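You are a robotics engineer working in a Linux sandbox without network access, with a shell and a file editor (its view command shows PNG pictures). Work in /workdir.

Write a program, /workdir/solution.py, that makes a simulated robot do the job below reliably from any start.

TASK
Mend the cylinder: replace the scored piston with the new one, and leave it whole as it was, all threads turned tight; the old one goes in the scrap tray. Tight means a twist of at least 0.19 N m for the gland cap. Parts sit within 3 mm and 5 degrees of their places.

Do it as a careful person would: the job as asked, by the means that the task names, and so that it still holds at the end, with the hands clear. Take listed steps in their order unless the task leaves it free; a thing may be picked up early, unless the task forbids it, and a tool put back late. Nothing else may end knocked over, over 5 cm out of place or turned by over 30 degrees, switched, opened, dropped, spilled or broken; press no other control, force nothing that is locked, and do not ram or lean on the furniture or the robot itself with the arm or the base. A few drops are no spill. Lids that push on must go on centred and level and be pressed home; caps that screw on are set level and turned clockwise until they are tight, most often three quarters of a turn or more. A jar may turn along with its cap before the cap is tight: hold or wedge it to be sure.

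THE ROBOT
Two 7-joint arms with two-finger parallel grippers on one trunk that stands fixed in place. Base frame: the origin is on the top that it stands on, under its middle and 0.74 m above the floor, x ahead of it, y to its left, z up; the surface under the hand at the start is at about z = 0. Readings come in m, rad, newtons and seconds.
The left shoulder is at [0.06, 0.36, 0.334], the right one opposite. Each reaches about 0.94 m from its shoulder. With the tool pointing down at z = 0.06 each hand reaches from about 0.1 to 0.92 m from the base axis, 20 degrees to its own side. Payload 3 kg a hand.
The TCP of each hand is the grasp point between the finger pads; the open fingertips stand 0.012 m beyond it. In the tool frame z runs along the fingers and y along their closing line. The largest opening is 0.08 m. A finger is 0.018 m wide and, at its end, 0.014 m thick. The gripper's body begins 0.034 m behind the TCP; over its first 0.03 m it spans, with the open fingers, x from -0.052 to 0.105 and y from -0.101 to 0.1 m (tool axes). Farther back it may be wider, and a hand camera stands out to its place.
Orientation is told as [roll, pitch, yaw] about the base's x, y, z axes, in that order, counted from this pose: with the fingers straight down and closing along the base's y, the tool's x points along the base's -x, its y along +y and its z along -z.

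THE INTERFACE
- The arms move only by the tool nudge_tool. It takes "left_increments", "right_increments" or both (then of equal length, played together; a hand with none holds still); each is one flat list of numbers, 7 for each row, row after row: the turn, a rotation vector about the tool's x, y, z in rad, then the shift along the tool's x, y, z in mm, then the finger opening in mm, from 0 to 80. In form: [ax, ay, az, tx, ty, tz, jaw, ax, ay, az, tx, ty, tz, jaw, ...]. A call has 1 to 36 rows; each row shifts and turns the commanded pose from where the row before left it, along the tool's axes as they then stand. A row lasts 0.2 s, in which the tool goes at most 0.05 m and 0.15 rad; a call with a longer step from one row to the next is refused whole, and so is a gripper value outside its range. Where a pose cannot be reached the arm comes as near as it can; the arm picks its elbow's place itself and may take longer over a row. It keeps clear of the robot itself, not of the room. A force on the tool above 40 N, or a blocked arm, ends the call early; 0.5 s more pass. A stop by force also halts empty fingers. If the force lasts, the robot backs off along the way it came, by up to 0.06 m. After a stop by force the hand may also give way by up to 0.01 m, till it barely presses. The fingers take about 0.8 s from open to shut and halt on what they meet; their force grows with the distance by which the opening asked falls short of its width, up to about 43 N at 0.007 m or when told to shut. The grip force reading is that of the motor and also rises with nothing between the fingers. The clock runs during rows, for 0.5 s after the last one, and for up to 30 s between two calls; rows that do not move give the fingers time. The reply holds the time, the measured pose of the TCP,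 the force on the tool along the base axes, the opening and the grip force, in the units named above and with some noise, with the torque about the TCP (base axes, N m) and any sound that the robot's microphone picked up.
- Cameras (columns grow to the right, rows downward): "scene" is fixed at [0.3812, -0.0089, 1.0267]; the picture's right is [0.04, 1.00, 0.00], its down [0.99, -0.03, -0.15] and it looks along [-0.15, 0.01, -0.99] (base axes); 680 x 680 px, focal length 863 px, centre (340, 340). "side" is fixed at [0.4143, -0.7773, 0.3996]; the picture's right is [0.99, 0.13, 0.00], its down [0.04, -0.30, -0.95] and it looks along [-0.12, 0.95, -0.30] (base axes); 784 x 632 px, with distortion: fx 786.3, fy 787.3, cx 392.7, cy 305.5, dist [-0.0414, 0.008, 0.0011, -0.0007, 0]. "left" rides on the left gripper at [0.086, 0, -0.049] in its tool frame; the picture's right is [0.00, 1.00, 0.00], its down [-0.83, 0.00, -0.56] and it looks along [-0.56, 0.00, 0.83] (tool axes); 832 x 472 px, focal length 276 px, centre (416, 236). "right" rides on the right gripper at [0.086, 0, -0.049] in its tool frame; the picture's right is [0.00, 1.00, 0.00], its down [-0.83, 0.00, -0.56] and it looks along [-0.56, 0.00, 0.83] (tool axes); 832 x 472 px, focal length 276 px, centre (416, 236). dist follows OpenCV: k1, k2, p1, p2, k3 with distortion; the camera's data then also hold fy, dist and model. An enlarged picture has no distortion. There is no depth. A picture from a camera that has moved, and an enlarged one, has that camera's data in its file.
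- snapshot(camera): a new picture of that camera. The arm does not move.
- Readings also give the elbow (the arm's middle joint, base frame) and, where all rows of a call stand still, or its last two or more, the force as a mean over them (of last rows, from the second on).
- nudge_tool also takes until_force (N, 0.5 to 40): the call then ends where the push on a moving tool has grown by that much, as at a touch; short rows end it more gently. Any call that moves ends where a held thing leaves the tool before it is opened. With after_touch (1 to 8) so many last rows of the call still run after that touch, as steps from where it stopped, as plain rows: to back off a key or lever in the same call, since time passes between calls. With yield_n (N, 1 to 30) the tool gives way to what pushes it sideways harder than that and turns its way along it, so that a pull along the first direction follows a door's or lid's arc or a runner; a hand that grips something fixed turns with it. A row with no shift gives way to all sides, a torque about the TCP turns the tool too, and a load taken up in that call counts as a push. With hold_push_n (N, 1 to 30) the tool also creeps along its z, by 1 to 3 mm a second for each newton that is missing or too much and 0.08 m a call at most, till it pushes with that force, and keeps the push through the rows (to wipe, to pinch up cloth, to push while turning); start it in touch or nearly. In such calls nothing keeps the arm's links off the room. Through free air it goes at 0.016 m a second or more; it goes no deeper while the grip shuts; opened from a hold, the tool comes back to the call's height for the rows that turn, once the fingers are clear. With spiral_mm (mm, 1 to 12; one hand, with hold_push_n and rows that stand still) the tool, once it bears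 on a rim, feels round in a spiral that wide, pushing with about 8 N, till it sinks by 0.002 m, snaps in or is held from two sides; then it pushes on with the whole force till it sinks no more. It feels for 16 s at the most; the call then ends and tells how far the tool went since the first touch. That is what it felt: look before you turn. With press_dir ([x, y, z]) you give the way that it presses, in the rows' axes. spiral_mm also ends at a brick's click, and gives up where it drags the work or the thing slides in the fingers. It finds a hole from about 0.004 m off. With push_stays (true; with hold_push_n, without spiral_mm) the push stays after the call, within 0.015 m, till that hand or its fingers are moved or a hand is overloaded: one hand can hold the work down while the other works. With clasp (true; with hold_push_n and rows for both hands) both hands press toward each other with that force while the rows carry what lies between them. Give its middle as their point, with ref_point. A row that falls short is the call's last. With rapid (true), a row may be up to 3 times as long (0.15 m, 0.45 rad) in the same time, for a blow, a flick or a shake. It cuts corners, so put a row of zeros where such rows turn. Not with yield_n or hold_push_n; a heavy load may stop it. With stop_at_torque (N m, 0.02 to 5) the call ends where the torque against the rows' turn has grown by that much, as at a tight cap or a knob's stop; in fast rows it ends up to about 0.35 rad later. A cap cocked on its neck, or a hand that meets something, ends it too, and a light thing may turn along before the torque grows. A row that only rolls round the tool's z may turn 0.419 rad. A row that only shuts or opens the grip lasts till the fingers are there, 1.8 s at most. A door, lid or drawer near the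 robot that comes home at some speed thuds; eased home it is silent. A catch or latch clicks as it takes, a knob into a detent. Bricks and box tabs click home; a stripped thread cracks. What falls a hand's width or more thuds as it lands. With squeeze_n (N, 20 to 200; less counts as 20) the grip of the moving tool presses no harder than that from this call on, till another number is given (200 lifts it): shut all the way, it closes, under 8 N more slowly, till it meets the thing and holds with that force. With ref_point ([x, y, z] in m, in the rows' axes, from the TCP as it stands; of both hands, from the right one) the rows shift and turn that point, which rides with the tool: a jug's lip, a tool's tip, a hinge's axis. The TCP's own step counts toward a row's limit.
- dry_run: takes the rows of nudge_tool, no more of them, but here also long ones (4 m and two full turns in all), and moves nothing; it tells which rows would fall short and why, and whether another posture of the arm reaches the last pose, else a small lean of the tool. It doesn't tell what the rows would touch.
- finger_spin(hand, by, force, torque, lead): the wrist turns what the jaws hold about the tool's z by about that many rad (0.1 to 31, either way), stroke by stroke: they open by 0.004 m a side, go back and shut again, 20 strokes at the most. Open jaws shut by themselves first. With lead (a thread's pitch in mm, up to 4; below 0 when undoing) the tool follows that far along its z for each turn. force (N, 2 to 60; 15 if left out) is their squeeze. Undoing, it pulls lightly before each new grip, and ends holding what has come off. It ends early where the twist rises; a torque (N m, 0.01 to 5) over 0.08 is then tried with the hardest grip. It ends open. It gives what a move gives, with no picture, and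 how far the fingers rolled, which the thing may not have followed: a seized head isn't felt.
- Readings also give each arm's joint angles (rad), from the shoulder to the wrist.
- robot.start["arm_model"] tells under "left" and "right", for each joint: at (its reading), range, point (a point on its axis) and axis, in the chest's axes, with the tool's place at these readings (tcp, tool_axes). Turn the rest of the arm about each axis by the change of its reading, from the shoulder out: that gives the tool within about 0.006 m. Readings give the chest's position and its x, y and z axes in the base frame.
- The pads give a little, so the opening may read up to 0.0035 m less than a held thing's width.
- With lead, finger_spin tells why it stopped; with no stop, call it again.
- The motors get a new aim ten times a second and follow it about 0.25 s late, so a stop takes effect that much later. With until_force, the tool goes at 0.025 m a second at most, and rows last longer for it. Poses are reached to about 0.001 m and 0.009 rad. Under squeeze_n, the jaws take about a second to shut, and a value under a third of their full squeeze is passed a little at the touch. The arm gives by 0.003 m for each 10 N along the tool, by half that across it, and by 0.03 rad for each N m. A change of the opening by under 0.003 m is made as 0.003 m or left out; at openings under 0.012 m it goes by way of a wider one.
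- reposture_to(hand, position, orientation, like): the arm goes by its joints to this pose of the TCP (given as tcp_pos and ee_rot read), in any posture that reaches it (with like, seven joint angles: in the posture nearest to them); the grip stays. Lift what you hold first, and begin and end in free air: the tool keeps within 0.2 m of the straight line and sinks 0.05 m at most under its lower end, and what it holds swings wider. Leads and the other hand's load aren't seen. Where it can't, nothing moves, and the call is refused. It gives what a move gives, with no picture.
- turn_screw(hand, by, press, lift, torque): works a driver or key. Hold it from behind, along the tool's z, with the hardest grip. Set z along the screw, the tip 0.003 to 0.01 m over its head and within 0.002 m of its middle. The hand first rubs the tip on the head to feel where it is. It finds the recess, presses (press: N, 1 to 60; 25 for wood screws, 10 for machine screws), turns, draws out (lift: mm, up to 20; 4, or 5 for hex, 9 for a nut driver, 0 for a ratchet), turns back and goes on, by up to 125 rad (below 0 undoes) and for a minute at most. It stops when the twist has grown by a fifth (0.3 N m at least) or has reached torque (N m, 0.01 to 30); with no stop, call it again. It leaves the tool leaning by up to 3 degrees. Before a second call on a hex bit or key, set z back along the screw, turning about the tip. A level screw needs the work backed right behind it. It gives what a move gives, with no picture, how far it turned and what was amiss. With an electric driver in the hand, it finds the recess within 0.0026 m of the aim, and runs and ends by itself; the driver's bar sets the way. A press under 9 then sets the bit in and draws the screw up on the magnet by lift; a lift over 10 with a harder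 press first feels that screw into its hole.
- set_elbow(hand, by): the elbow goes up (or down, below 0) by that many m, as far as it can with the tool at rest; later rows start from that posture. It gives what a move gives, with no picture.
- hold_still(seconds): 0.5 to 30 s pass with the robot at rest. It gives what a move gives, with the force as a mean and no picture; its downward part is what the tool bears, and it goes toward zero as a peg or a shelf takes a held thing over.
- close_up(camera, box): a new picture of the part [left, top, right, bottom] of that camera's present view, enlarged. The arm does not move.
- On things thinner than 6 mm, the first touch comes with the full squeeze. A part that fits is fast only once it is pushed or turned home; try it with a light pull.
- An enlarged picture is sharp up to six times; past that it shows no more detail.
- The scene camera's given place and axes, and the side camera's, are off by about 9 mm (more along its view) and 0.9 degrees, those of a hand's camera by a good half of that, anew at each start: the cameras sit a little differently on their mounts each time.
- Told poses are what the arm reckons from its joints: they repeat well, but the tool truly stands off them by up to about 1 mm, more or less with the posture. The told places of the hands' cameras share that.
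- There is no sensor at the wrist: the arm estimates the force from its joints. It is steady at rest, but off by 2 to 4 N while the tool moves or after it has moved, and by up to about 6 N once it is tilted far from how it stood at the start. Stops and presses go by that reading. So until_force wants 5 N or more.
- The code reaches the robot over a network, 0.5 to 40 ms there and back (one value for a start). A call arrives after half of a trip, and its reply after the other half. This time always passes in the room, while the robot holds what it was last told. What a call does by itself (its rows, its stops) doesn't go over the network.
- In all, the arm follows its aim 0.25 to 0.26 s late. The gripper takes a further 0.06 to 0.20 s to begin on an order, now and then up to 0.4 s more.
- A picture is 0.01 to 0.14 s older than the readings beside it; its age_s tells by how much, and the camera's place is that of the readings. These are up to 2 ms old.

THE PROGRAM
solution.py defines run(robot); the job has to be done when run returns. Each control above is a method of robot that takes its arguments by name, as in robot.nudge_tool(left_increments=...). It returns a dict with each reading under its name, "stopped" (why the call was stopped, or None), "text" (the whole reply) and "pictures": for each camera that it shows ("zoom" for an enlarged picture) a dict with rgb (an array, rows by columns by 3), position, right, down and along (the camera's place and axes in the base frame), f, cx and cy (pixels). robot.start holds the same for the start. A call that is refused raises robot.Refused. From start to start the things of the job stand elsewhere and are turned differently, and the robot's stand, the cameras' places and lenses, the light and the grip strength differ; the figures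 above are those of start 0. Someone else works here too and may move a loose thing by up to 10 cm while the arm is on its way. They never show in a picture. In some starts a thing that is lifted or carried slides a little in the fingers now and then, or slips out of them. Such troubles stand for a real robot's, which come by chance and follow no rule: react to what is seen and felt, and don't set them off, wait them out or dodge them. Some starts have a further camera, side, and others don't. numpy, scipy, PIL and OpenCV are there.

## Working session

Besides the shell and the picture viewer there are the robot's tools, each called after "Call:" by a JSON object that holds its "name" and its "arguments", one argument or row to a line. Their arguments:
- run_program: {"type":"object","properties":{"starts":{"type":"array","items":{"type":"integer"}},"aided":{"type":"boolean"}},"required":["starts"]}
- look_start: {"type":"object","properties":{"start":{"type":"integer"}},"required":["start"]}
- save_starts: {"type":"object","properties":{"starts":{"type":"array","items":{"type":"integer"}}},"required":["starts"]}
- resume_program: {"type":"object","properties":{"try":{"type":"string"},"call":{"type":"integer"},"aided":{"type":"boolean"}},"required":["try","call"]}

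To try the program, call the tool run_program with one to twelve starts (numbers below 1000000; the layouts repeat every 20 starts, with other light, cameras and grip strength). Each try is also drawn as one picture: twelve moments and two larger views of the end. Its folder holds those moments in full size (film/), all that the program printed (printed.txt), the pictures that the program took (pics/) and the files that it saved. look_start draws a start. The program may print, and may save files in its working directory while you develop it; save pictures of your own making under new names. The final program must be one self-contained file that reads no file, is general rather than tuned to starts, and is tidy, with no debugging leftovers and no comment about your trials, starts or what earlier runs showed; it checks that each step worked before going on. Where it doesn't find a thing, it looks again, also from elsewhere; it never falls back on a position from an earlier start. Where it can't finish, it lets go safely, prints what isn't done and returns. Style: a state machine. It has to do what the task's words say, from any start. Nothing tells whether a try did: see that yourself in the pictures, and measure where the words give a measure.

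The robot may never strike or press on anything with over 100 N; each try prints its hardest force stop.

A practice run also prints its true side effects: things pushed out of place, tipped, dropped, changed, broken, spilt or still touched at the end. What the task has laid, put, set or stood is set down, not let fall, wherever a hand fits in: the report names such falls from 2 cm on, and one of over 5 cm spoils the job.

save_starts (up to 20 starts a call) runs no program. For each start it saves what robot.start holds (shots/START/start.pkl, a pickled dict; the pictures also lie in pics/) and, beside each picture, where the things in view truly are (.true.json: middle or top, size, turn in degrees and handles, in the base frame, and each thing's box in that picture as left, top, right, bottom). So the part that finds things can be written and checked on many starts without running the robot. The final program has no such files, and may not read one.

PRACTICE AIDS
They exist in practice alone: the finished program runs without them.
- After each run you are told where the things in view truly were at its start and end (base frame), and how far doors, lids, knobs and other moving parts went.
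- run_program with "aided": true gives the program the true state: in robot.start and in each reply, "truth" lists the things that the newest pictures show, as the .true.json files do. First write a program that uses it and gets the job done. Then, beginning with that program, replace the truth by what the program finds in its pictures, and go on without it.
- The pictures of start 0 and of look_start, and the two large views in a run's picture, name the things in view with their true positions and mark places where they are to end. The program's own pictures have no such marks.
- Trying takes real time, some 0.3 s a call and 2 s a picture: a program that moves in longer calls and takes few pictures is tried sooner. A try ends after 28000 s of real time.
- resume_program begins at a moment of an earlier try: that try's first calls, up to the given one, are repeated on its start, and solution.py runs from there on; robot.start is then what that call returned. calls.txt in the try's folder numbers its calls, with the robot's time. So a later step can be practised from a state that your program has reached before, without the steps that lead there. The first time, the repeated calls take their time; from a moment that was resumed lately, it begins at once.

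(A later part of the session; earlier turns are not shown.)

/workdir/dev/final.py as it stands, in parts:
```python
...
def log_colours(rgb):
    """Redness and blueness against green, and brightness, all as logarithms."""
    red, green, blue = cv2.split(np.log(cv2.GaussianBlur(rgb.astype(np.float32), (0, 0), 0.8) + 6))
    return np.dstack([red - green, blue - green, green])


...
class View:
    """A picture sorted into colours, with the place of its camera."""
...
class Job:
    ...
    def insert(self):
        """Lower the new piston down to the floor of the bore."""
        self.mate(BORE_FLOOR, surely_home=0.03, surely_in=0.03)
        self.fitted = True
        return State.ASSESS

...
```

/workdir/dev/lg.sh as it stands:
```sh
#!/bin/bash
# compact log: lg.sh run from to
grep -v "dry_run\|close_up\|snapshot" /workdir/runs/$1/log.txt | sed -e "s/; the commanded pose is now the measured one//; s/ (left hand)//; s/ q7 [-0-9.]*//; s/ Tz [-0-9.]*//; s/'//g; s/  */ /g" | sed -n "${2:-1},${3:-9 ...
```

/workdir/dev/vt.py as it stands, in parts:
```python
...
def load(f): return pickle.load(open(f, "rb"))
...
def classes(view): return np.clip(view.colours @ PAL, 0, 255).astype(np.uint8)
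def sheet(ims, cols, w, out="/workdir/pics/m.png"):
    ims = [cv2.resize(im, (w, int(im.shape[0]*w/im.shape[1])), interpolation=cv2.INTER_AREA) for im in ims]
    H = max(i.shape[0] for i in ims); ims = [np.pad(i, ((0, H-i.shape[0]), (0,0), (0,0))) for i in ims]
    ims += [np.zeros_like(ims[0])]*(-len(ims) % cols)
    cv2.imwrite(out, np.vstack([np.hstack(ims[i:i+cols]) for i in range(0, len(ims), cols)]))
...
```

```bash
cd /workdir && dev/lg.sh 015_start13 1 18; dev/lg.sh 015_start13 144 171 230; dev/lg.sh 015_start13 171 186
```

```text
chaos plan {gland cap: 9, new piston: 7} late cap False
== prepare wanted None cpu 0.4
1 r t 2.4 [0.4493, -0.6002, 0.4003] [0.004, 0.003, -0.503] F [1.2, 1.0, 0.1] op 0.0801 0.0 [head pan, tilt: [0.089, 1.066]]
== assess wanted None cpu 0.4
2 l t 5.1 [0.2991, -0.0302, 0.3599] [-0.002, 0.181, -0.002] F [-1.3, 2.8, 0.6] op 0.0801 0.0 [head pan, tilt: [0.089, 1.066]]
 fit_level new piston foot [ 0.3223 -0.0281 0. ] axis [0. 0. 1.] tilt 0 score 0.28 centre [ 0.3223 -0.0281 0.047 ]
 fit_fallen new piston foot [ 0.3251 -0.0359 0.0078] axis [-0.45 0.2 0.87] tilt 29 score 0.62 centre [ 0.3039 -0.0267 0.0487]
7 l t 8.0 [0.3601, -0.1999, 0.3402] [-0.001, 0.445, -0.005] F [-1.3, 0.6, 0.2] op 0.0801 0.1 [head pan, tilt: [0.089, 1.066]]
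 fit_level new piston foot [ 0.2319 -0.205 0. ] axis [0. 0. 1.] tilt 0 score 0.48 centre [ 0.2319 -0.205 0.047 ]
 fit_fallen new piston foot [ 0.2288 -0.2047 -0.0004] axis [0.2 0.03 0.98] tilt 12 score 0.71 centre [ 0.2383 -0.2034 0.0456]
 fit_level new piston foot [ 0.3578 -0.0712 0. ] axis [0. 0. 1.] tilt 0 score 0.23 centre [ 0.3578 -0.0712 0.047 ]
 fit_fallen new piston foot [ 0.3603 -0.0748 0.0061] axis [-0.16 -0.29 0.94] tilt 19 score 0.84 centre [ 0.3525 -0.0883 0.0505]
 fit_level new piston foot [ 0.3086 -0.0707 0. ] axis [0. 0. 1.] tilt 0 score 0.24 centre [ 0.3086 -0.0707 0.047 ]
 fit_fallen new piston foot [ 0.3152 -0.079 0.0091] axis [ 0. -0.25 0.97] tilt 15 score 0.86 centre [ 0.3152 -0.0908 0.0546]
 fit_level new piston foot [0.0755 0.2467 0. ] axis [0. 0. 1.] tilt 0 score 0.08 centre [0.0755 0.2467 0.047 ]
 fit_fallen new piston foot [0.0776 0.2491 0.0176] axis [ 0.25 -0.75 0.61] tilt 52 score 0.52 centre [0.0894 0.2139 0.0463]
15 l t 14.6 [0.4203, 0.2007, 0.3408] [0.0, 0.452, -0.004] F [-2.1, 1.0, 0.7] op 0.0801 0.0 [head pan, tilt: [0.089, 1.066]]
 fit_level new piston foot [ 0.2304 -0.1968 0. ] axis [0. 0. 1.] tilt 0 score 0.74 centre [ 0.2304 -0.1968 0.047 ]
== put_down wanted new piston cpu 20.6
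 choose cost 3.93 pos [0.212 0.08 0.0788] yaw 0.00 pitch -0.92 grip (0.08, 0.014) then None 
146 l t 208.7 [0.2117, 0.0804, 0.2136] [-0.012, -0.923, 0.013] F [0.6, 0.1, -3.2] op 0.0132 45.2 [head pan, tilt: [0.089, 1.066]]
 !!! new piston world [0.22 0.082 0.149] -> [0.219 0.08 0.181] rel [ 0.02 -0. 0.025] -> [ 0.022 -0. 0.025] tilt 0 yaw -172.0
147 l t 209.8 [0.2116, 0.0803, 0.123] [-0.011, -0.923, 0.011] F [0.2, -0.6, -4.6] op 0.0132 44.9 [head pan, tilt: [0.089, 1.066]]
148 l {until_force: 6} t 213.7 [0.2122, 0.0796, 0.0792] [-0.011, -0.923, 0.011] F [1.9, 1.3, -0.9] op 0.0132 45.2 stopped in row 17: TOUCH [head pan, tilt: [0.089, 1.066]]
149 l t 216.5 [0.2121, 0.0804, 0.1989] [-0.009, -0.922, 0.008] F [0.1, 1.2, -3.2] op 0.0301 0.0 [head pan, tilt: [0.089, 1.066]]
== assess wanted new piston cpu 23.4
150 l t 219.8 [0.3012, -0.0299, 0.3603] [-0.002, 0.178, 0.001] F [-2.1, 0.6, -0.3] op 0.0801 0.1 [head pan, tilt: [0.089, 1.066]]
 cap_on_cylinder foot [ 0.3454 -0.0465 0.061 ] axis [0. 0. 1.] tilt 0 score 0.05 
 fit_level new piston foot [0.223 0.0794 0. ] axis [0. 0. 1.] tilt 0 score 0.66 centre [0.223 0.0794 0.047 ]
 fit_level gland cap foot [ 0.2004 -0.038 0. ] axis [0. 0. 1.] tilt 0 score 0.96 centre [ 0.2004 -0.038 0.014 ]
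== take wanted new piston cpu 24.2
 choose cost 0.00 pos [0.223 0.0794 0.08 ] yaw 0.00 pitch 0.00 grip (0.08, 0.014) then None 
156 l t 223.3 [0.223, 0.0792, 0.1321] [-0.002, 0.003, 0.0] F [-0.3, 0.0, -1.1] op 0.0801 0.0 [head pan, tilt: [0.089, 1.066]]
 fit_level new piston foot [0.2219 0.0796 0. ] axis [0. 0. 1.] tilt 0 score 0.81 centre [0.2219 0.0796 0.047 ]
159 l t 224.5 [0.2223, 0.0794, 0.1322] [-0.002, 0.003, 0.0] F [-1.0, 0.2, -1.0] op 0.0801 0.1 [head pan, tilt: [0.089, 1.066]]
160 l t 225.8 [0.2223, 0.0794, 0.1321] [-0.002, 0.003, 0.0] F [-1.0, 0.2, -1.0] op 0.0297 0.1 [head pan, tilt: [0.089, 1.066]]
161 l {until_force: 7.0} t 230.0 [0.2223, 0.0791, 0.0803] [-0.002, 0.003, 0.0] F [-1.4, -0.5, 0.1] op 0.0297 0.0 [head pan, tilt: [0.089, 1.066]]
162 l {squeeze_n: 200} t 231.1 [0.2221, 0.0792, 0.0799] [0.0, 0.003, 0.0] F [-1.2, 0.0, 0.0] op 0.0139 45.3 [head pan, tilt: [0.089, 1.066]]
163 l t 233.3 [0.2216, 0.0796, 0.216] [-0.002, 0.003, 0.0] F [-0.5, 1.1, -3.3] op 0.0139 45.2 [head pan, tilt: [0.089, 1.066]]
== insert wanted new piston cpu 24.6
 choose cost 0.06 pos [ 0.3359 -0.0492 0.106 ] yaw 0.00 pitch 0.00 grip (0.08, 0.014) then None 
165 l t 235.3 [0.3361, -0.0496, 0.2145] [-0.002, 0.0, 0.0] F [-2.5, -1.1, -2.1] op 0.0139 44.6 [head pan, tilt: [0.089, 1.066]]
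166 l {until_force: 8} t 242.4 [0.3367, -0.0499, 0.1216] [0.0, -0.002, 0.0] F [-0.5, 0.6, -0.4] op 0.0139 44.8 stopped in row 33: TOUCH [head pan, tilt: [0.089, 1.066]]
167 l t 244.2 [0.3359, -0.0495, 0.1473] [-0.002, -0.002, 0.0] F [-0.8, 0.2, -1.1] op 0.0297 0.2 [head pan, tilt: [0.089, 1.066]]
 !!! new piston world [ 0.334 -0.05 0.088] -> [ 0.335 -0.05 0.073] rel [ 0.003 -0. 0.034] -> [ 0.001 -0. 0.074] tilt 0 yaw -172.0
== assess wanted new piston cpu 24.6
== assess wanted new piston cpu 24.6
168 l t 246.9 [0.2998, -0.0306, 0.3599] [0.0, 0.175, 0.004] F [-1.2, -1.2, -1.2] op 0.0801 0.0 [head pan, tilt: [0.089, 1.066]]
 cap_on_cylinder foot [ 0.3256 -0.0489 0.078 ] axis [0. 0. 1.] tilt 0 score 0.04 
 fit_level gland cap foot [ 0.2001 -0.038 0. ] axis [0. 0. 1.] tilt 0 score 0.96 centre [ 0.2001 -0.038 0.014 ]
== take wanted gland cap cpu 25.2
 choose cost 0.00 pos [ 0.2001 -0.038 0.015 ] yaw 0.00 pitch 0.00 grip (0.015, 0.054) then None 
173 l t 252.1 [0.1998, -0.0374, 0.067] [0.004, 0.0, 0.0] F [-1.5, -1.7, -1.7] op 0.0801 0.0 [head pan, tilt: [0.089, 1.066]]
 fit_level gland cap foot [ 0.198 -0.0377 0. ] axis [0. 0. 1.] tilt 0 score 0.94 centre [ 0.198 -0.0377 0.014 ]
176 l t 253.4 [0.198, -0.0377, 0.0672] [0.004, 0.0, 0.0] F [0.1, 0.6, -0.9] op 0.0801 0.0 [head pan, tilt: [0.089, 1.066]]
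 fit_level gland cap foot [ 0.198 -0.038 0. ] axis [0. 0. 1.] tilt 0 score 0.94 centre [ 0.198 -0.038 0.014]
179 l t 254.7 [0.1981, -0.0386, 0.0668] [0.004, 0.0, 0.0] F [0.1, -1.7, -0.6] op 0.0801 0.0 [head pan, tilt: [0.089, 1.066]]
180 l t 255.6 [0.1981, -0.0387, 0.0668] [0.004, 0.0, 0.0] F [0.1, -1.6, -0.5] op 0.07 0.0 [head pan, tilt: [0.089, 1.066]]
181 l {until_force: 7.0} t 259.8 [0.1984, -0.0385, 0.0152] [0.004, 0.0, 0.0] F [-2.0, -2.1, -0.4] op 0.07 0.2 [head pan, tilt: [0.089, 1.066]]
182 l {squeeze_n: 200} t 261.2 [0.1984, -0.0385, 0.0151] [0.004, -0.002, 0.0] F [-1.8, -2.4, -0.5] op 0.0541 44.9 [head pan, tilt: [0.089, 1.066]]
183 l t 263.4 [0.1978, -0.0382, 0.15] [0.004, 0.0, 0.0] F [-1.2, -0.2, -1.7] op 0.0541 44.7 [head pan, tilt: [0.089, 1.066]]
== seat wanted gland cap cpu 26.0
```

```bash
cd /workdir && for s in 11 18; do echo "#### $s"; dev/lg.sh 015_start$s | grep -n "== [tsipu]\|XXX\|CHAOS\|!!! scor\|choose\|thud\|TOUCH" | awk '/== scrap/{p=1} p' | head -42; done
```

```text
#### 11
51:== scrap wanted scored piston cpu 3.9
52: choose cost 0.00 pos [0.3209 0.1238 0.084 ] yaw 0.00 pitch 0.00 grip (0.08, 0.014) then None 
53: CHAOS drop scored piston row 6
54:46 l t 74.4 [0.3211, 0.1233, 0.2152] [-0.004, -0.004, -0.002] F [0.5, 0.3, -1.2] op 0.0 22.1 [heard: thud]
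55: !!! scored piston world [ 0.285 -0.1 0.182] -> [0.326 0.057 0.037] rel [-0.002 0. 0.033] -> [-0.004 -0.066 0.178] tilt 69 yaw -107.0
56: XXX Trouble(the held thing left the tool (injected))
80:== take wanted scored piston cpu 10.6
81: choose cost 1.09 pos [0.3213 0.091 0.0764] yaw -1.87 pitch 0.00 grip (0.011, 0.036) then None 
84: XXX Trouble(the scored piston is not where it was)
109:== take wanted scored piston cpu 18.2
110: choose cost 1.45 pos [0.3208 0.0899 0.0761] yaw -1.89 pitch 0.18 grip (0.011, 0.036) then None 
113: XXX Trouble(the scored piston is not where it was)
132:== take wanted scored piston cpu 23.2
133: choose cost 0.74 pos [0.3246 0.0684 0.0284] yaw -1.45 pitch 0.00 grip (0.037, 0.014) then None 
145:== scrap wanted scored piston cpu 24.1
146: choose cost 12.87 pos [0.3202 0.1306 0.0242] yaw -1.57 pitch 0.25 grip (0.037, 0.014) then None 
148: !!! scored piston world [0.326 0.057 0.172] -> [0.32 0.126 0.162] rel [-0.003 0.001 -0.008] -> [-0.003 0. -0.008] tilt 83 yaw -142.0
150:123 l {until_force: 6} t 145.4 [0.3199, 0.1316, 0.0194] [0.002, 0.246, -1.574] F [0.8, 1.0, -1.1] op 0.0137 29.0 stopped in row 18: TOUCH 
152: !!! scored piston world [0.32 0.127 0.026] -> [0.32 0.122 0.018] rel [-0.003 0. -0.008] -> [-0.042 -0.001 0.124] tilt 99 yaw 136.0
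158:== take wanted new piston cpu 25.1
159: choose cost 0.00 pos [ 0.3779 -0.2557 0.08 ] yaw 0.00 pitch 0.00 grip (0.08, 0.014) then None 
168: XXX Trouble(stopped in row 6: the held thing left the tool)
177:== take wanted new piston cpu 26.3
178: choose cost 0.00 pos [ 0.3766 -0.2548 0.08 ] yaw 0.00 pitch 0.00 grip (0.08, 0.014) then None 
185: CHAOS drop new piston row 2
187: XXX Trouble(the held thing left the tool (injected))
195:== take wanted new piston cpu 27.8
196: choose cost 0.00 pos [ 0.3763 -0.2551 0.08 ] yaw 0.00 pitch 0.00 grip (0.08, 0.014) then None 
204: XXX Trouble(stopped in row 5: the held thing left the tool)
212:== take wanted new piston cpu 29.1
213: choose cost 0.00 pos [ 0.3773 -0.255 0.08 ] yaw 0.00 pitch 0.00 grip (0.08, 0.014) then None 
221:== insert wanted new piston cpu 29.6
222: choose cost 0.06 pos [ 0.2837 -0.0999 0.106 ] yaw 0.00 pitch 0.00 grip (0.08, 0.014) then None 
225:187 l {until_force: 8} t 228.1 [0.2838, -0.1, 0.1054] [0.0, 0.002, 0.0] F [1.1, 1.0, 0.5] op 0.0137 28.7 stopped in row 4: TOUCH 
231:== take wanted gland cap cpu 30.3
232: choose cost 0.09 pos [0.1735 0.0472 0.015 ] yaw 0.39 pitch 0.00 grip (0.015, 0.054) then None 
240:== seat wanted gland cap cpu 30.8
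241: choose cost 1.18 pos [ 0.2837 -0.0999 0.0935] yaw 0.39 pitch 0.00 grip (0.015, 0.054) then None 
243:204 l {until_force: 8} t 252.7 [0.2836, -0.1007, 0.094] [0.0, 0.0, 0.395] F [-0.1, 0.7, 0.2] op 0.0542 29.2 stopped in row 21: TOUCH 
245:== tighten wanted gland cap cpu 30.9
#### 18
107:== scrap wanted scored piston cpu 9.7
108: choose cost 0.00 pos [0.3721 0.2222 0.084 ] yaw 0.00 pitch 0.00 grip (0.08, 0.014) then None 
109: CHAOS drop scored piston row 6
110:96 l t 163.0 [0.3719, 0.2218, 0.215] [0.0, 0.005, -0.005] F [-1.4, -1.1, 0.5] op 0.0 27.6 [heard: thud]
111: !!! scored piston world [ 0.336 -0.001 0.182] -> [0.373 0.229 0.051] rel [-0.001 0. 0.033] -> [-0.002 0.007 0.164] tilt 0 yaw -90.0
112: XXX Trouble(the held thing left the tool (injected))
159: XXX Trouble(the scored piston is nowhere to be seen)
209: XXX Trouble(the scored piston is nowhere to be seen)
260: XXX Trouble(the scored piston is nowhere to be seen)
317: XXX Trouble(the scored piston is nowhere to be seen)
373: XXX Trouble(the scored piston is nowhere to be seen)
424: XXX Trouble(the scored piston is nowhere to be seen)
456:== take wanted scored piston cpu 108.2
457: choose cost 0.04 pos [0.3721 0.2296 0.0862] yaw 0.39 pitch 0.00 grip (0.08, 0.014) then None 
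465:== scrap wanted scored piston cpu 108.7
466: choose cost 0.00 pos [0.3692 0.2206 0.084 ] yaw 0.39 pitch 0.00 grip (0.08, 0.014) then None 
469:368 l {until_force: 6} t 346.3 [0.3693, 0.2207, 0.086] [0.002, 0.003, 0.393] F [-1.1, 0.1, 0.3] op 0.0141 36.1 stopped in row 17: TOUCH 
480:== take wanted new piston cpu 110.6
481: choose cost 0.00 pos [ 0.4482 -0.0254 0.08 ] yaw 0.00 pitch 0.00 grip (0.08, 0.014) then None 
489:== insert wanted new piston cpu 111.1
490: choose cost 0.06 pos [ 0.3342 -0.0007 0.106 ] yaw 0.00 pitch 0.00 grip (0.08, 0.014) then None 
491: CHAOS drop new piston row 2
492:387 l t 368.6 [0.3347, -0.0008, 0.2151] [-0.001, 0.004, -0.002] F [-1.5, -0.3, 0.1] op 0.0 27.9 [heard: thud]
494: XXX Trouble(the held thing left the tool (injected))
509:== take wanted new piston cpu 114.6
510: choose cost 14.17 pos [ 0.4042 -0.0899 0.0181] yaw -1.29 pitch 0.45 grip (0.011, 0.036) then None 
518:== put_down wanted new piston cpu 115.0
519: choose cost 12.59 pos [ 0.3756 -0.16 0.0197] yaw 0.00 pitch 0.29 grip (0.011, 0.036) then -3.14 
523:412 l {until_force: 6} t 403.1 [0.375, -0.1603, 0.0196] [-0.002, 0.294, 0.005] F [-2.2, 0.5, -0.3] op 0.0347 36.0 stopped in row 17: TOUCH 
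537:== take wanted new piston cpu 121.0
538: choose cost 3.33 pos [ 0.3076 -0.1602 0.0175] yaw -3.12 pitch 0.70 grip (0.08, 0.014) then None 
546:== put_down wanted new piston cpu 121.5
547: choose cost 4.01 pos [ 0.332 -0.16 0.0786] yaw 0.00 pitch -1.05 grip (0.08, 0.014) then None 
551: XXX Trouble(the arm fell short)
558:== put_down wanted new piston cpu 126.0
559: choose cost 4.47 pos [ 0.223 -0.0873 0.0786] yaw -4.32 pitch -1.05 grip (0.08, 0.014) then None 
564:465 l {until_force: 6} t 468.3 [0.2235, -0.0876, 0.0812] [-0.005, -1.049, 1.969] F [0.6, 1.3, -0.5] op 0.0132 36.0 stopped in row 16: TOUCH 
585:== take wanted new piston cpu 137.0
586: choose cost 0.00 pos [ 0.2119 -0.0619 0.08 ] yaw 0.00 pitch 0.00 grip (0.08, 0.014) then None 
595: XXX Trouble(stopped in row 6: the held thing left the tool)
611:== take wanted new piston cpu 141.6
612: choose cost 14.64 pos [ 0.236 -0.02 0.0406] yaw 0.04 pitch -0.18 grip (0.011, 0.022) then None 
```

```bash
cd /workdir && cat > /tmp/c.py <<'EOF'
import sys; sys.path.insert(0,'/workdir/dev')
from vt import *
d='/workdir/runs/015_start13'
fs=sorted(glob.glob(d+'/v*.pkl'))
mat=np.median(log_colours(load(fs[0])["cam"]["rgb"][:236]),axis=(0,1)); print(mat)
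ims=[]
for f in fs[:9]:
    v=load(f); view=View(v['cam'],mat,np.zeros(6)); print(f)
    ims+= [v['cam']['rgb'][:,:,::-1], classes(view)]
sheet(ims,4,480)
EOF
python3 /tmp/c.py
```

```text
[-0.2635 -0.0787  4.6475]
/workdir/runs/015_start13/v003_assess.pkl
/workdir/runs/015_start13/v004_assess.pkl
/workdir/runs/015_start13/v005_assess.pkl
/workdir/runs/015_start13/v008_assess.pkl
/workdir/runs/015_start13/v009_assess.pkl
/workdir/runs/015_start13/v010_assess.pkl
/workdir/runs/015_start13/v011_assess.pkl
/workdir/runs/015_start13/v012_assess.pkl
/workdir/runs/015_start13/v013_assess.pkl
```

View /workdir/pics/m.png

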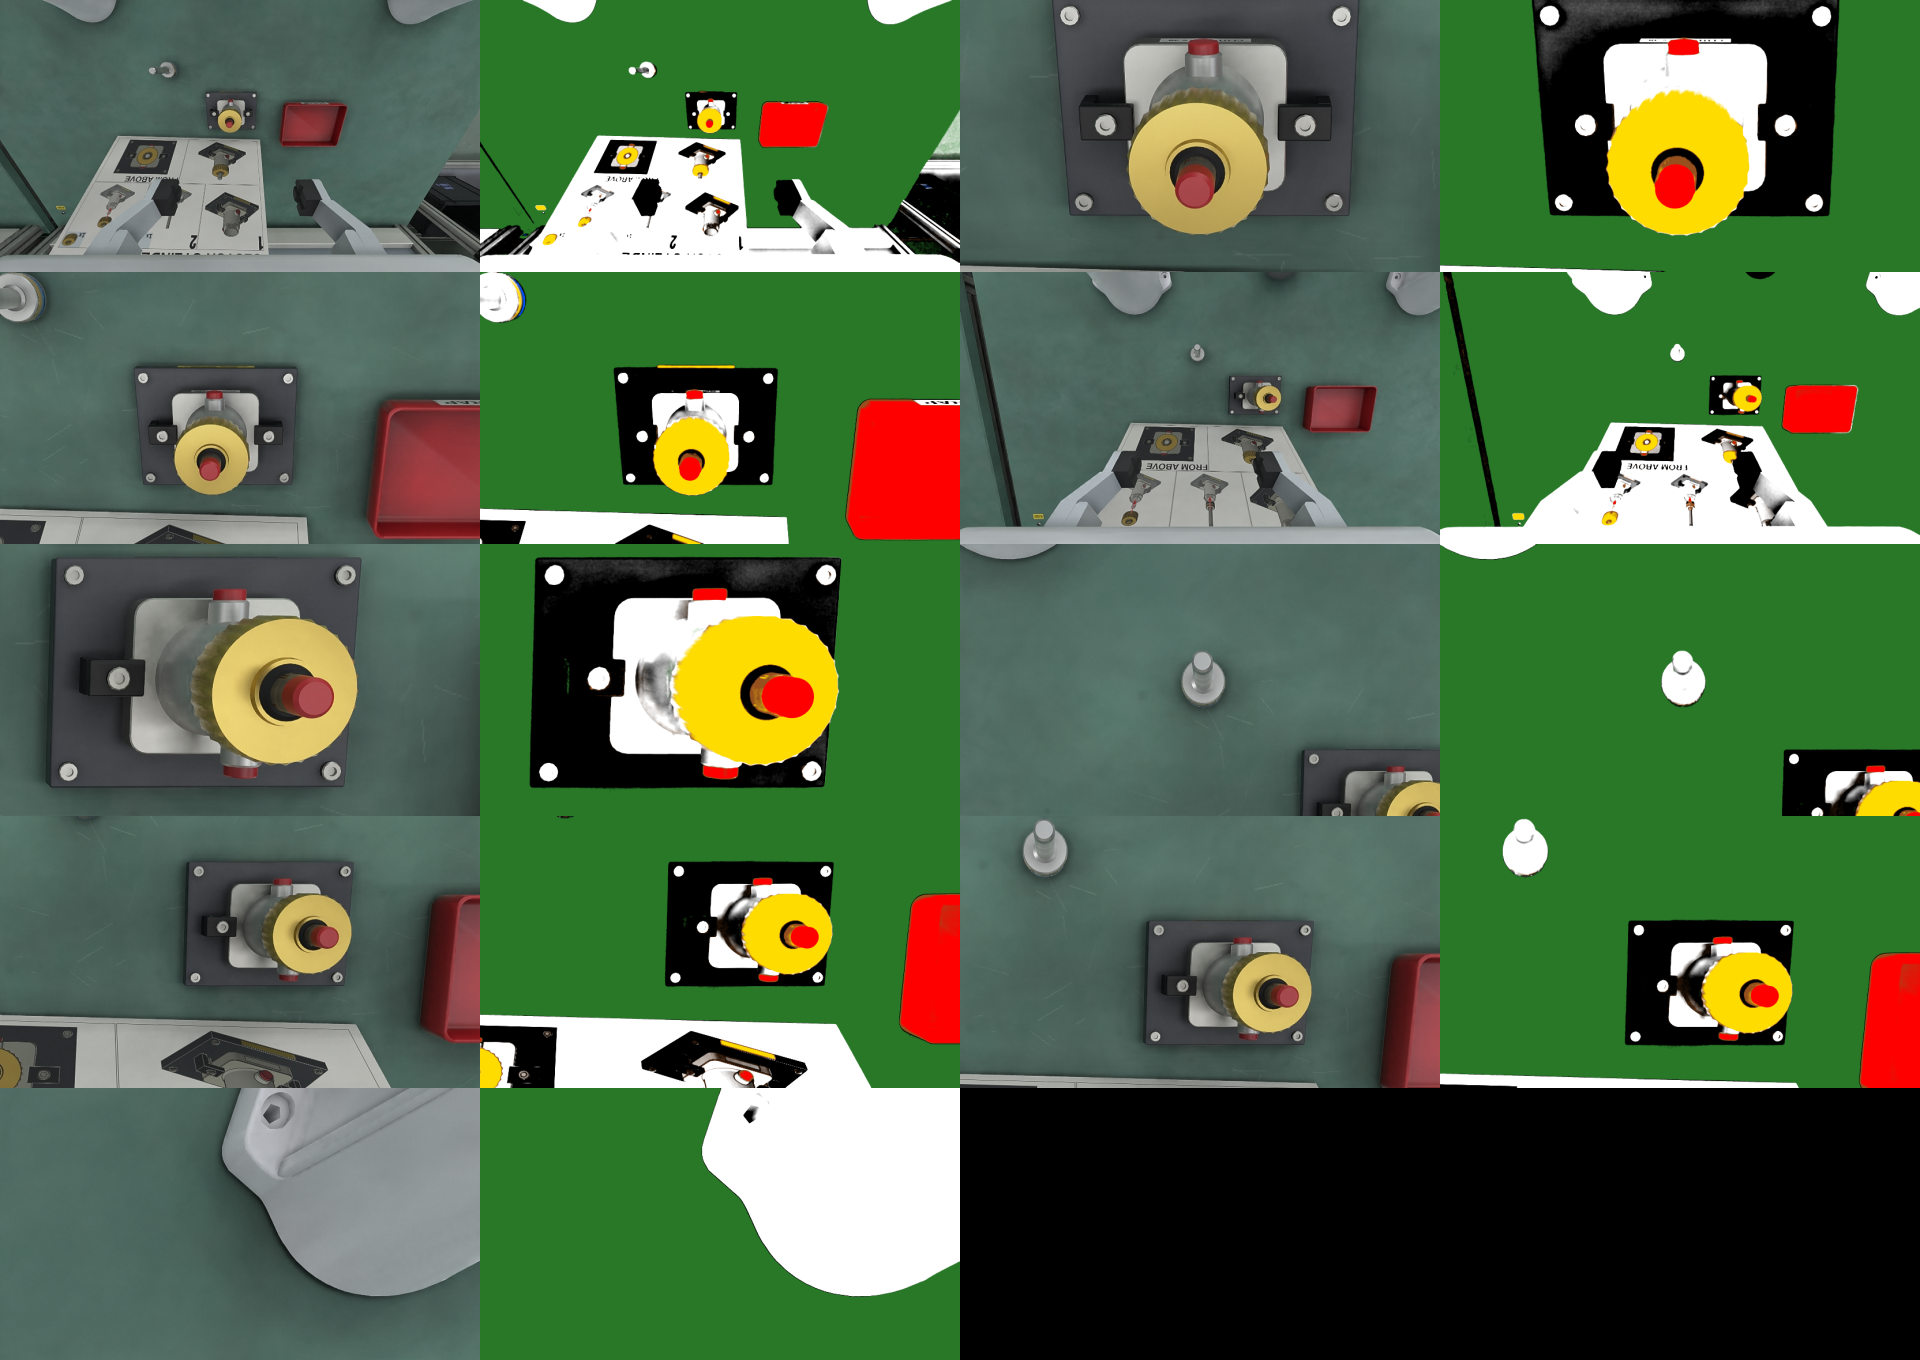

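```bash
cd /workdir && cat > dev/show.py <<'EOF'
"""show.py run first_call last_call [cols]: the pictures of a stretch of a run, cropped to the middle if zoomed"""
import sys; sys.path.insert(0,'/workdir/dev')
from vt import *
ims=[]
for spec in sys.argv[1:]:
    run,a,b=spec.split(':'); d='/workdir/runs/'+run
    fs=sorted(glob.glob(d+'/v*.pkl'))
    mat=np.median(log_colours(load(fs[0])["cam"]["rgb"][:236]),axis=(0,1))
    for f in fs:
        n=int(os.path.basename(f)[1:4])
        if int(a)<=n<=int(b):
            v=load(f); view=View(v['cam'],mat,np.zeros(6)); im=v['cam']['rgb'][:,:,::-1].copy(); cl=classes(view)
            im=np.hstack([im[:,130:702],cl[:,130:702]]); cv2.putText(im,f'{run} {n}',(5,30),0,1,(255,0,255),2); ims.append(im)
sheet(ims,3,640)
EOF
for s in 5 10 15; do echo "#### $s"; grep -v "dry_run" runs/015_start$s/log.txt | awk '/CHAOS drop scored/{p=1} p' | head -48 | cut -c1-150; done
```

```text
#### 5
   CHAOS drop scored piston row 5
58 l   t 86.7 [0.2696, 0.125, 0.2157] [0.002, 0.0, 0.0] F [-0.5, 0.0, -1.2] Tz -0.13 op 0.0 23.1 q7 0.761  ['heard: thud']
   !!! scored piston world [ 0.236 -0.1    0.182] -> [0.27  0.118 0.051] rel [-0.     0.     0.033] -> [-0.    -0.007  0.165] tilt 0 yaw -94.0
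   XXX Trouble('the held thing left the tool (injected)')
== recover wanted scored piston cpu 8.6
59 l   t 87.4 [0.2696, 0.125, 0.2157] [0.002, 0.0, 0.0] F [-0.5, 0.0, -1.1] Tz -0.15 op 0.0 23.3 q7 0.761  
== assess wanted scored piston cpu 8.6
60 l   t 90.3 [0.3002, -0.03, 0.3596] [0.0, 0.182, 0.0] F [0.2, 1.5, -1.1] Tz -0.14 op 0.0796 0.0 q7 0.866  
61 snapshot {'camera': 'left'}
62 close_up {'camera': 'left', 'box': [300, 77, 392, 169]}
    cap_on_cylinder  foot [ 0.2333 -0.1106  0.0914] axis [0. 0. 1.] tilt 0 score 0.05 
63 close_up {'camera': 'left', 'box': [448, 77, 594, 223]}
    fit_level scored piston foot [0.2701 0.1266 0.    ] axis [0. 0. 1.] tilt 0 score 0.42 centre [0.2701 0.1266 0.047 ]
    fit_fallen scored piston foot [ 0.2749  0.13   -0.0013] axis [-0.44 -0.28  0.85] tilt 31 score 0.49 centre [0.2542 0.1169 0.0389]
64 close_up {'camera': 'left', 'box': [498, 45, 638, 185]}
    fit_level scored piston foot [0.229 0.163 0.   ] axis [0. 0. 1.] tilt 0 score 0.33 centre [0.229 0.163 0.047]
    fit_fallen scored piston foot [ 0.2116  0.7839 -1.0834] axis [ 0.13 -0.96 -0.25] tilt 105 score 0.44 centre [ 0.2177  0.7388 -1.0953]
65 close_up {'camera': 'left', 'box': [282, 76, 434, 228]}
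    fit_level scored piston foot [ 0.2755 -0.0523  0.    ] axis [0. 0. 1.] tilt 0 score 0.23 centre [ 0.2755 -0.0523  0.047 ]
    fit_fallen scored piston foot [ 0.2684 -0.1047  0.0023] axis [ 0.26 -0.26 -0.93] tilt 158 score 0.33 centre [ 0.2808 -0.1168 -0.0414]
66 close_up {'camera': 'left', 'box': [186, 129, 316, 259]}
    fit_level new piston foot [ 0.3401 -0.2741  0.    ] axis [0. 0. 1.] tilt 0 score 0.85 centre [ 0.3401 -0.2741  0.047 ]
67 close_up {'camera': 'left', 'box': [359, 164, 439, 244]}
    fit_level gland cap foot [ 0.3536 -0.0521  0.    ] axis [0. 0. 1.] tilt 0 score 0.92 centre [ 0.3536 -0.0521  0.014 ]
69 l   t 95.3 [0.3608, -0.2, 0.3394] [0.003, 0.45, 0.0] F [-0.2, 1.4, -0.5] Tz -0.08 op 0.0796 0.2 q7 0.953  
70 snapshot {'camera': 'left'}
71 close_up {'camera': 'left', 'box': [457, 87, 545, 175]}
    cap_on_cylinder  foot [ 0.219  -0.078   0.0775] axis [0. 0. 1.] tilt 0 score 0.05 
72 close_up {'camera': 'left', 'box': [579, 108, 701, 230]}
    fit_level scored piston foot [0.2667 0.1287 0.    ] axis [0. 0. 1.] tilt 0 score 0.44 centre [0.2667 0.1287 0.047 ]
    fit_fallen scored piston foot [0.268  0.1152 0.0169] axis [-0.09  0.97 -0.24] tilt 104 score 0.52 centre [0.2638 0.1606 0.0055]
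73 close_up {'camera': 'left', 'box': [284, 141, 438, 295]}
    fit_level new piston foot [ 0.3389 -0.2737  0.    ] axis [0. 0. 1.] tilt 0 score 0.55 centre [ 0.3389 -0.2737  0.047 ]
    fit_fallen new piston foot [ 0.3402 -0.2758  0.0018] axis [-0.1   0.21  0.97] tilt 13 score 0.72 centre [ 0.3354 -0.2662  0.0476]
74 close_up {'camera': 'left', 'box': [170, 298, 284, 412]}
    fit_level new piston foot [ 0.5691 -0.4959  0.    ] axis [0. 0. 1.] tilt 0 score 0.17 centre [ 0.5691 -0.4959  0.047 ]
    fit_fallen new piston foot [ 0.5655 -0.5014 -0.0135] axis [-0.42  0.55  0.72] tilt 44 score 0.79 centre [ 0.5457 -0.4757  0.0205]
75 close_up {'camera': 'left', 'box': [427, 81, 577, 231]}
    fit_level new piston foot [ 0.2436 -0.0751  0.    ] axis [0. 0. 1.] tilt 0 score 0.25 centre [ 0.2436 -0.0751  0.047 ]
    fit_fallen new piston foot [ 0.2479 -0.0625  0.0018] axis [ 0.16 -0.28  0.95] tilt 19 score 0.70 centre [ 0.2555 -0.0757  0.0463]
76 close_up {'camera': 'left', 'box': [395, 48, 545, 198]}
    fit_level new piston foot [ 0.2157 -0.115   0.    ] axis [0. 0. 1.] tilt 0 score 0.24 centre [ 0.2157 -0.115   0.047 ]
    fit_fallen new piston foot [ 0.2025 -0.1209 -0.0027] axis [ 0.21 -0.2   0.96] tilt 17 score 0.70 centre [ 0.2122 -0.1302  0.0424]
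77 close_up {'camera': 'left', 'box': [473, 187, 553, 267]}
    fit_level gland cap foot [ 0.353 -0.051  0.   ] axis [0. 0. 1.] tilt 0 score 0.92 centre [ 0.353 -0.051  0.014]
79 l   t 102.7 [0.4199, 0.2009, 0.3398] [0.0, 0.448, 0.0] F [0.0, 1.8, -0.2] Tz -0.13 op 0.0796 0.1 q7 0.321  
80 snapshot {'camera': 'left'}
81 close_up {'camera': 'left', 'box': [91, 33, 171, 113]}
#### 10
   CHAOS drop scored piston row 3
54 l   t 85.0 [0.3725, 0.1723, 0.215] [0.002, -0.002, -0.002] F [0.6, -0.1, -0.4] Tz 0.13 op 0.0 21.2 q7 0.728  
   !!! scored piston world [ 0.335 -0.051  0.182] -> [0.365 0.118 0.051] rel [-0.    -0.001  0.033] -> [ 0.008 -0.055  0.164] tilt 0 yaw -90.0
   !!! scrap tray world [0.37  0.17  0.018] -> [0.37  0.167 0.018] rel [-0.036  0.221  0.197] -> [ 0.003 -0.006  0.197] tilt 0 yaw -90.0
   XXX Trouble('the held thing left the tool (injected)')
== recover wanted scored piston cpu 5.1
55 l   t 85.7 [0.3725, 0.1723, 0.215] [0.002, 0.0, -0.002] F [0.6, 0.0, -0.5] Tz 0.13 op 0.0 21.3 q7 0.728  
== assess wanted scored piston cpu 5.1
56 l   t 88.8 [0.3004, -0.0304, 0.3603] [-0.002, 0.18, 0.003] F [-0.7, 0.2, -1.1] Tz -0.08 op 0.0795 0.0 q7 0.951  
57 snapshot {'camera': 'left'}
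58 close_up {'camera': 'left', 'box': [354, 168, 440, 254]}
    cap_on_cylinder  foot [ 0.3395 -0.0526  0.0687] axis [0. 0. 1.] tilt 0 score 0.05 
59 close_up {'camera': 'left', 'box': [442, 147, 578, 283]}
    fit_level scored piston foot [0.3711 0.1247 0.    ] axis [0. 0. 1.] tilt 0 score 0.45 centre [0.3711 0.1247 0.047 ]
    fit_fallen scored piston foot [ 0.3748  0.1317 -0.0043] axis [-0.23 -0.62  0.75] tilt 41 score 0.55 centre [0.364  0.1027 0.0311]
60 close_up {'camera': 'left', 'box': [288, 173, 424, 309]}
    fit_level new piston foot [ 0.4155 -0.1248  0.    ] axis [0. 0. 1.] tilt 0 score 0.81 centre [ 0.4155 -0.1248  0.047 ]
61 close_up {'camera': 'left', 'box': [363, 22, 443, 102]}
    fit_level gland cap foot [ 0.1787 -0.0415  0.    ] axis [0. 0. 1.] tilt 0 score 0.90 centre [ 0.1787 -0.0415  0.014 ]
63 l   t 91.9 [0.3604, -0.2002, 0.34] [0.0, 0.449, -0.001] F [0.2, 1.7, -1.9] Tz 0.16 op 0.0795 0.0 q7 0.843  
64 snapshot {'camera': 'left'}
65 close_up {'camera': 'left', 'box': [497, 179, 581, 263]}
    cap_on_cylinder  foot [ 0.3304 -0.0466  0.0702] axis [0. 0. 1.] tilt 0 score 0.05 
66 close_up {'camera': 'left', 'box': [571, 177, 691, 297]}
    fit_level scored piston foot [0.3669 0.133  0.    ] axis [0. 0. 1.] tilt 0 score 0.42 centre [0.3669 0.133  0.047 ]
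    fit_fallen scored piston foot [0.3738 0.1394 0.0065] axis [-0.67 -0.65  0.36] tilt 69 score 0.50 centre [0.3424 0.1087 0.0234]
    fit_jointly scored piston foot [0.3716 0.1235 0.0238] axis [-0.67 -0.55  0.49] tilt 60 score 0.47 centre [0.3399 0.0976 0.0469]
67 close_up {'camera': 'left', 'box': [389, 193, 537, 341]}
    fit_level new piston foot [ 0.4146 -0.1236  0.    ] axis [0. 0. 1.] tilt 0 score 0.73 centre [ 0.4146 -0.1236  0.047 ]
68 close_up {'camera': 'left', 'box': [481, 69, 561, 149]}
    fit_level gland cap foot [ 0.1788 -0.0419  0.    ] axis [0. 0. 1.] tilt 0 score 0.94 centre [ 0.1788 -0.0419  0.014 ]
70 l   t 97.9 [0.4199, 0.2011, 0.3402] [-0.001, 0.449, -0.001] F [0.9, -1.1, -1.6] Tz -0.1 op 0.0795 0.0 q7 0.403  
71 snapshot {'camera': 'left'}
72 close_up {'camera': 'left', 'box': [154, 130, 234, 210]}
    cap_on_cylinder  foot [ 0.332  -0.0467  0.0678] axis [0. 0. 1.] tilt 0 score 0.05 
73 close_up {'camera': 'left', 'box': [283, 121, 435, 273]}
    fit_level scored piston foot [0.3649 0.1149 0.    ] axis [0. 0. 1.] tilt 0 score 0.39 centre [0.3649 0.1149 0.047 ]
    fit_fallen scored piston foot [ 0.3728  0.1147 -0.0143] axis [-0.59 -0.17  0.79] tilt 38 score 0.51 centre [0.3448 0.1069 0.0227]
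    fit_jointly scored piston foot [0.369  0.1212 0.0163] axis [-0.5  -0.13  0.86] tilt 31 score 0.45 centre [0.3456 0.1153 0.0566]
    fit_jointly scored piston foot [0.3709 0.1191 0.0095] axis [-0.52 -0.13  0.84] tilt 33 score 0.43 centre [0.3463 0.1129 0.049 ]
74 close_up {'camera': 'left', 'box': [514, 284, 632, 402]}
    fit_level new piston foot [0.6046 0.4551 0.    ] axis [0. 0. 1.] tilt 0 score 0.18 centre [0.6046 0.4551 0.047 ]
    fit_fallen new piston foot [ 0.6036  0.4571 -0.0022] axis [-0.44 -0.48  0.76] tilt 41 score 0.79 centre [0.5829 0.4345 0.0334]
75 close_up {'camera': 'left', 'box': [136, 168, 256, 288]}
    fit_level new piston foot [ 0.4151 -0.1263  0.    ] axis [0. 0. 1.] tilt 0 score 0.86 centre [ 0.4151 -0.1263  0.047 ]
76 close_up {'camera': 'left', 'box': [202, 24, 282, 104]}
    fit_level gland cap foot [ 0.1791 -0.042   0.    ] axis [0. 0. 1.] tilt 0 score 0.95 centre [ 0.1791 -0.042   0.014 ]
78 l   t 104.2 [0.4601, -0.0305, 0.3606] [0.001, 0.648, 0.002] F [-0.3, 1.5, -1.8] Tz 0.01 op 0.0795 0.2 q7 0.529  
#### 15
   CHAOS drop scored piston row 7
49 l   t 81.2 [0.3737, 0.174, 0.2147] [0.005, 0.0, -0.005] F [-2.0, -0.2, -0.4] Tz -0.03 op 0.0 29.6 q7 0.686  ['heard: thud']
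   !!! scored piston world [ 0.334 -0.05   0.183] -> [0.375 0.188 0.051] rel [0.002 0.    0.032] -> [-0.001  0.013  0.164] tilt 0 yaw -90.0
   XXX Trouble('the held thing left the tool (injected)')
== recover wanted scored piston cpu 4.0
50 l   t 81.9 [0.3737, 0.174, 0.2147] [0.005, 0.0, -0.005] F [-1.9, 0.0, -0.2] Tz -0.03 op 0.0 30.5 q7 0.686  
== assess wanted scored piston cpu 4.0
51 l   t 85.0 [0.3005, -0.0295, 0.3613] [-0.004, 0.18, 0.006] F [0.2, 0.8, -0.2] Tz -0.13 op 0.0798 0.0 q7 0.939  
52 snapshot {'camera': 'left'}
53 close_up {'camera': 'left', 'box': [357, 168, 443, 254]}
    cap_on_cylinder  foot [ 0.3408 -0.0515  0.0677] axis [0. 0. 1.] tilt 0 score 0.05 
54 close_up {'camera': 'left', 'box': [489, 157, 617, 285]}
    fit_level scored piston foot [0.3788 0.1929 0.    ] axis [0. 0. 1.] tilt 0 score 0.39 centre [0.3788 0.1929 0.047 ]
    fit_fallen scored piston foot [ 0.3896  0.2119 -0.0147] axis [-0.17 -0.67  0.72] tilt 44 score 0.45 centre [0.3814 0.1802 0.019 ]
55 close_up {'camera': 'left', 'box': [249, 169, 379, 299]}
    fit_level new piston foot [ 0.4053 -0.1979  0.    ] axis [0. 0. 1.] tilt 0 score 0.81 centre [ 0.4053 -0.1979  0.047 ]
56 close_up {'camera': 'left', 'box': [370, 48, 450, 128]}
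    fit_level gland cap foot [ 0.1792 -0.039   0.    ] axis [0. 0. 1.] tilt 0 score 0.91 centre [ 0.1792 -0.039   0.014 ]
58 l   t 88.4 [0.3615, -0.1998, 0.3409] [0.0, 0.452, 0.007] F [-1.4, 1.0, -0.3] Tz -0.02 op 0.0798 0.0 q7 0.878  
59 snapshot {'camera': 'left'}
60 close_up {'camera': 'left', 'box': [499, 182, 581, 264]}
    cap_on_cylinder  foot [ 0.3251 -0.0497  0.0893] axis [0. 0. 1.] tilt 0 score 0.05 
61 close_up {'camera': 'left', 'box': [622, 192, 732, 302]}
    fit_level scored piston foot [0.3776 0.1972 0.    ] axis [0. 0. 1.] tilt 0 score 0.55 centre [0.3776 0.1972 0.047 ]
    fit_fallen scored piston foot [ 0.3793  0.2069 -0.0102] axis [-0.   -0.01  1.  ] tilt 1 score 0.58 centre [0.3792 0.2063 0.0368]
62 close_up {'camera': 'left', 'box': [344, 188, 492, 336]}
    fit_level new piston foot [ 0.4059 -0.1975  0.    ] axis [0. 0. 1.] tilt 0 score 0.52 centre [ 0.4059 -0.1975  0.047 ]
    fit_fallen new piston foot [ 0.411  -0.1965 -0.0041] axis [-0.26 -0.03  0.97] tilt 15 score 0.73 centre [ 0.3989 -0.1979  0.0413]
63 close_up {'camera': 'left', 'box': [198, 272, 316, 390]}
    fit_level new piston foot [ 0.5306 -0.4523  0.    ] axis [0. 0. 1.] tilt 0 score 0.17 centre [ 0.5306 -0.4523  0.047 ]
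    fit_fallen new piston foot [ 0.5337 -0.4621 -0.0075] axis [-0.41  0.5   0.76] tilt 41 score 0.78 centre [ 0.5143 -0.4384  0.0281]
64 close_up {'camera': 'left', 'box': [502, 274, 622, 394]}
    fit_level new piston foot [0.5258 0.0302 0.    ] axis [0. 0. 1.] tilt 0 score 0.17 centre [0.5258 0.0302 0.047 ]
    fit_fallen new piston foot [0.5268 0.0343 0.0032] axis [-0.41 -0.46  0.79] tilt 38 score 0.77 centre [0.5074 0.0128 0.0402]
65 close_up {'camera': 'left', 'box': [464, 130, 604, 270]}
    fit_level new piston foot [ 0.3188 -0.0378  0.    ] axis [0. 0. 1.] tilt 0 score 0.20 centre [ 0.3188 -0.0378  0.047 ]
    fit_fallen new piston foot [ 0.3068 -0.0254  0.0118] axis [-0.03 -0.36  0.93] tilt 21 score 0.77 centre [ 0.3052 -0.0421  0.0557]
66 close_up {'camera': 'left', 'box': [491, 67, 571, 147]}
    fit_level gland cap foot [ 0.1799 -0.0384  0.    ] axis [0. 0. 1.] tilt 0 score 0.93 centre [ 0.1799 -0.0384  0.014 ]
68 l   t 95.8 [0.4195, 0.2015, 0.3393] [-0.001, 0.452, 0.007] F [-2.2, -0.2, 0.2] Tz -0.02 op 0.0798 0.0 q7 0.386  
69 snapshot {'camera': 'left'}
70 close_up {'camera': 'left', 'box': [163, 131, 243, 211]}
    cap_on_cylinder  foot [ 0.331 -0.044  0.072] axis [0. 0. 1.] tilt 0 score 0.05 
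71 close_up {'camera': 'left', 'box': [336, 124, 488, 276]}
    fit_level scored piston foot [0.3748 0.1882 0.    ] axis [0. 0. 1.] tilt 0 score 0.76 centre [0.3748 0.1882 0.047 ]
    fit_fallen scored piston foot [0.3796 0.1827 0.0141] axis [-0.72  0.7   0.04] tilt 87 score 0.43 centre [0.346  0.2154 0.0162]
72 close_up {'camera': 'left', 'box': [361, 96, 513, 248]}
    fit_level scored piston foot [0.336 0.227 0.   ] axis [0. 0. 1.] tilt 0 score 0.30 centre [0.336 0.227 0.047]
```

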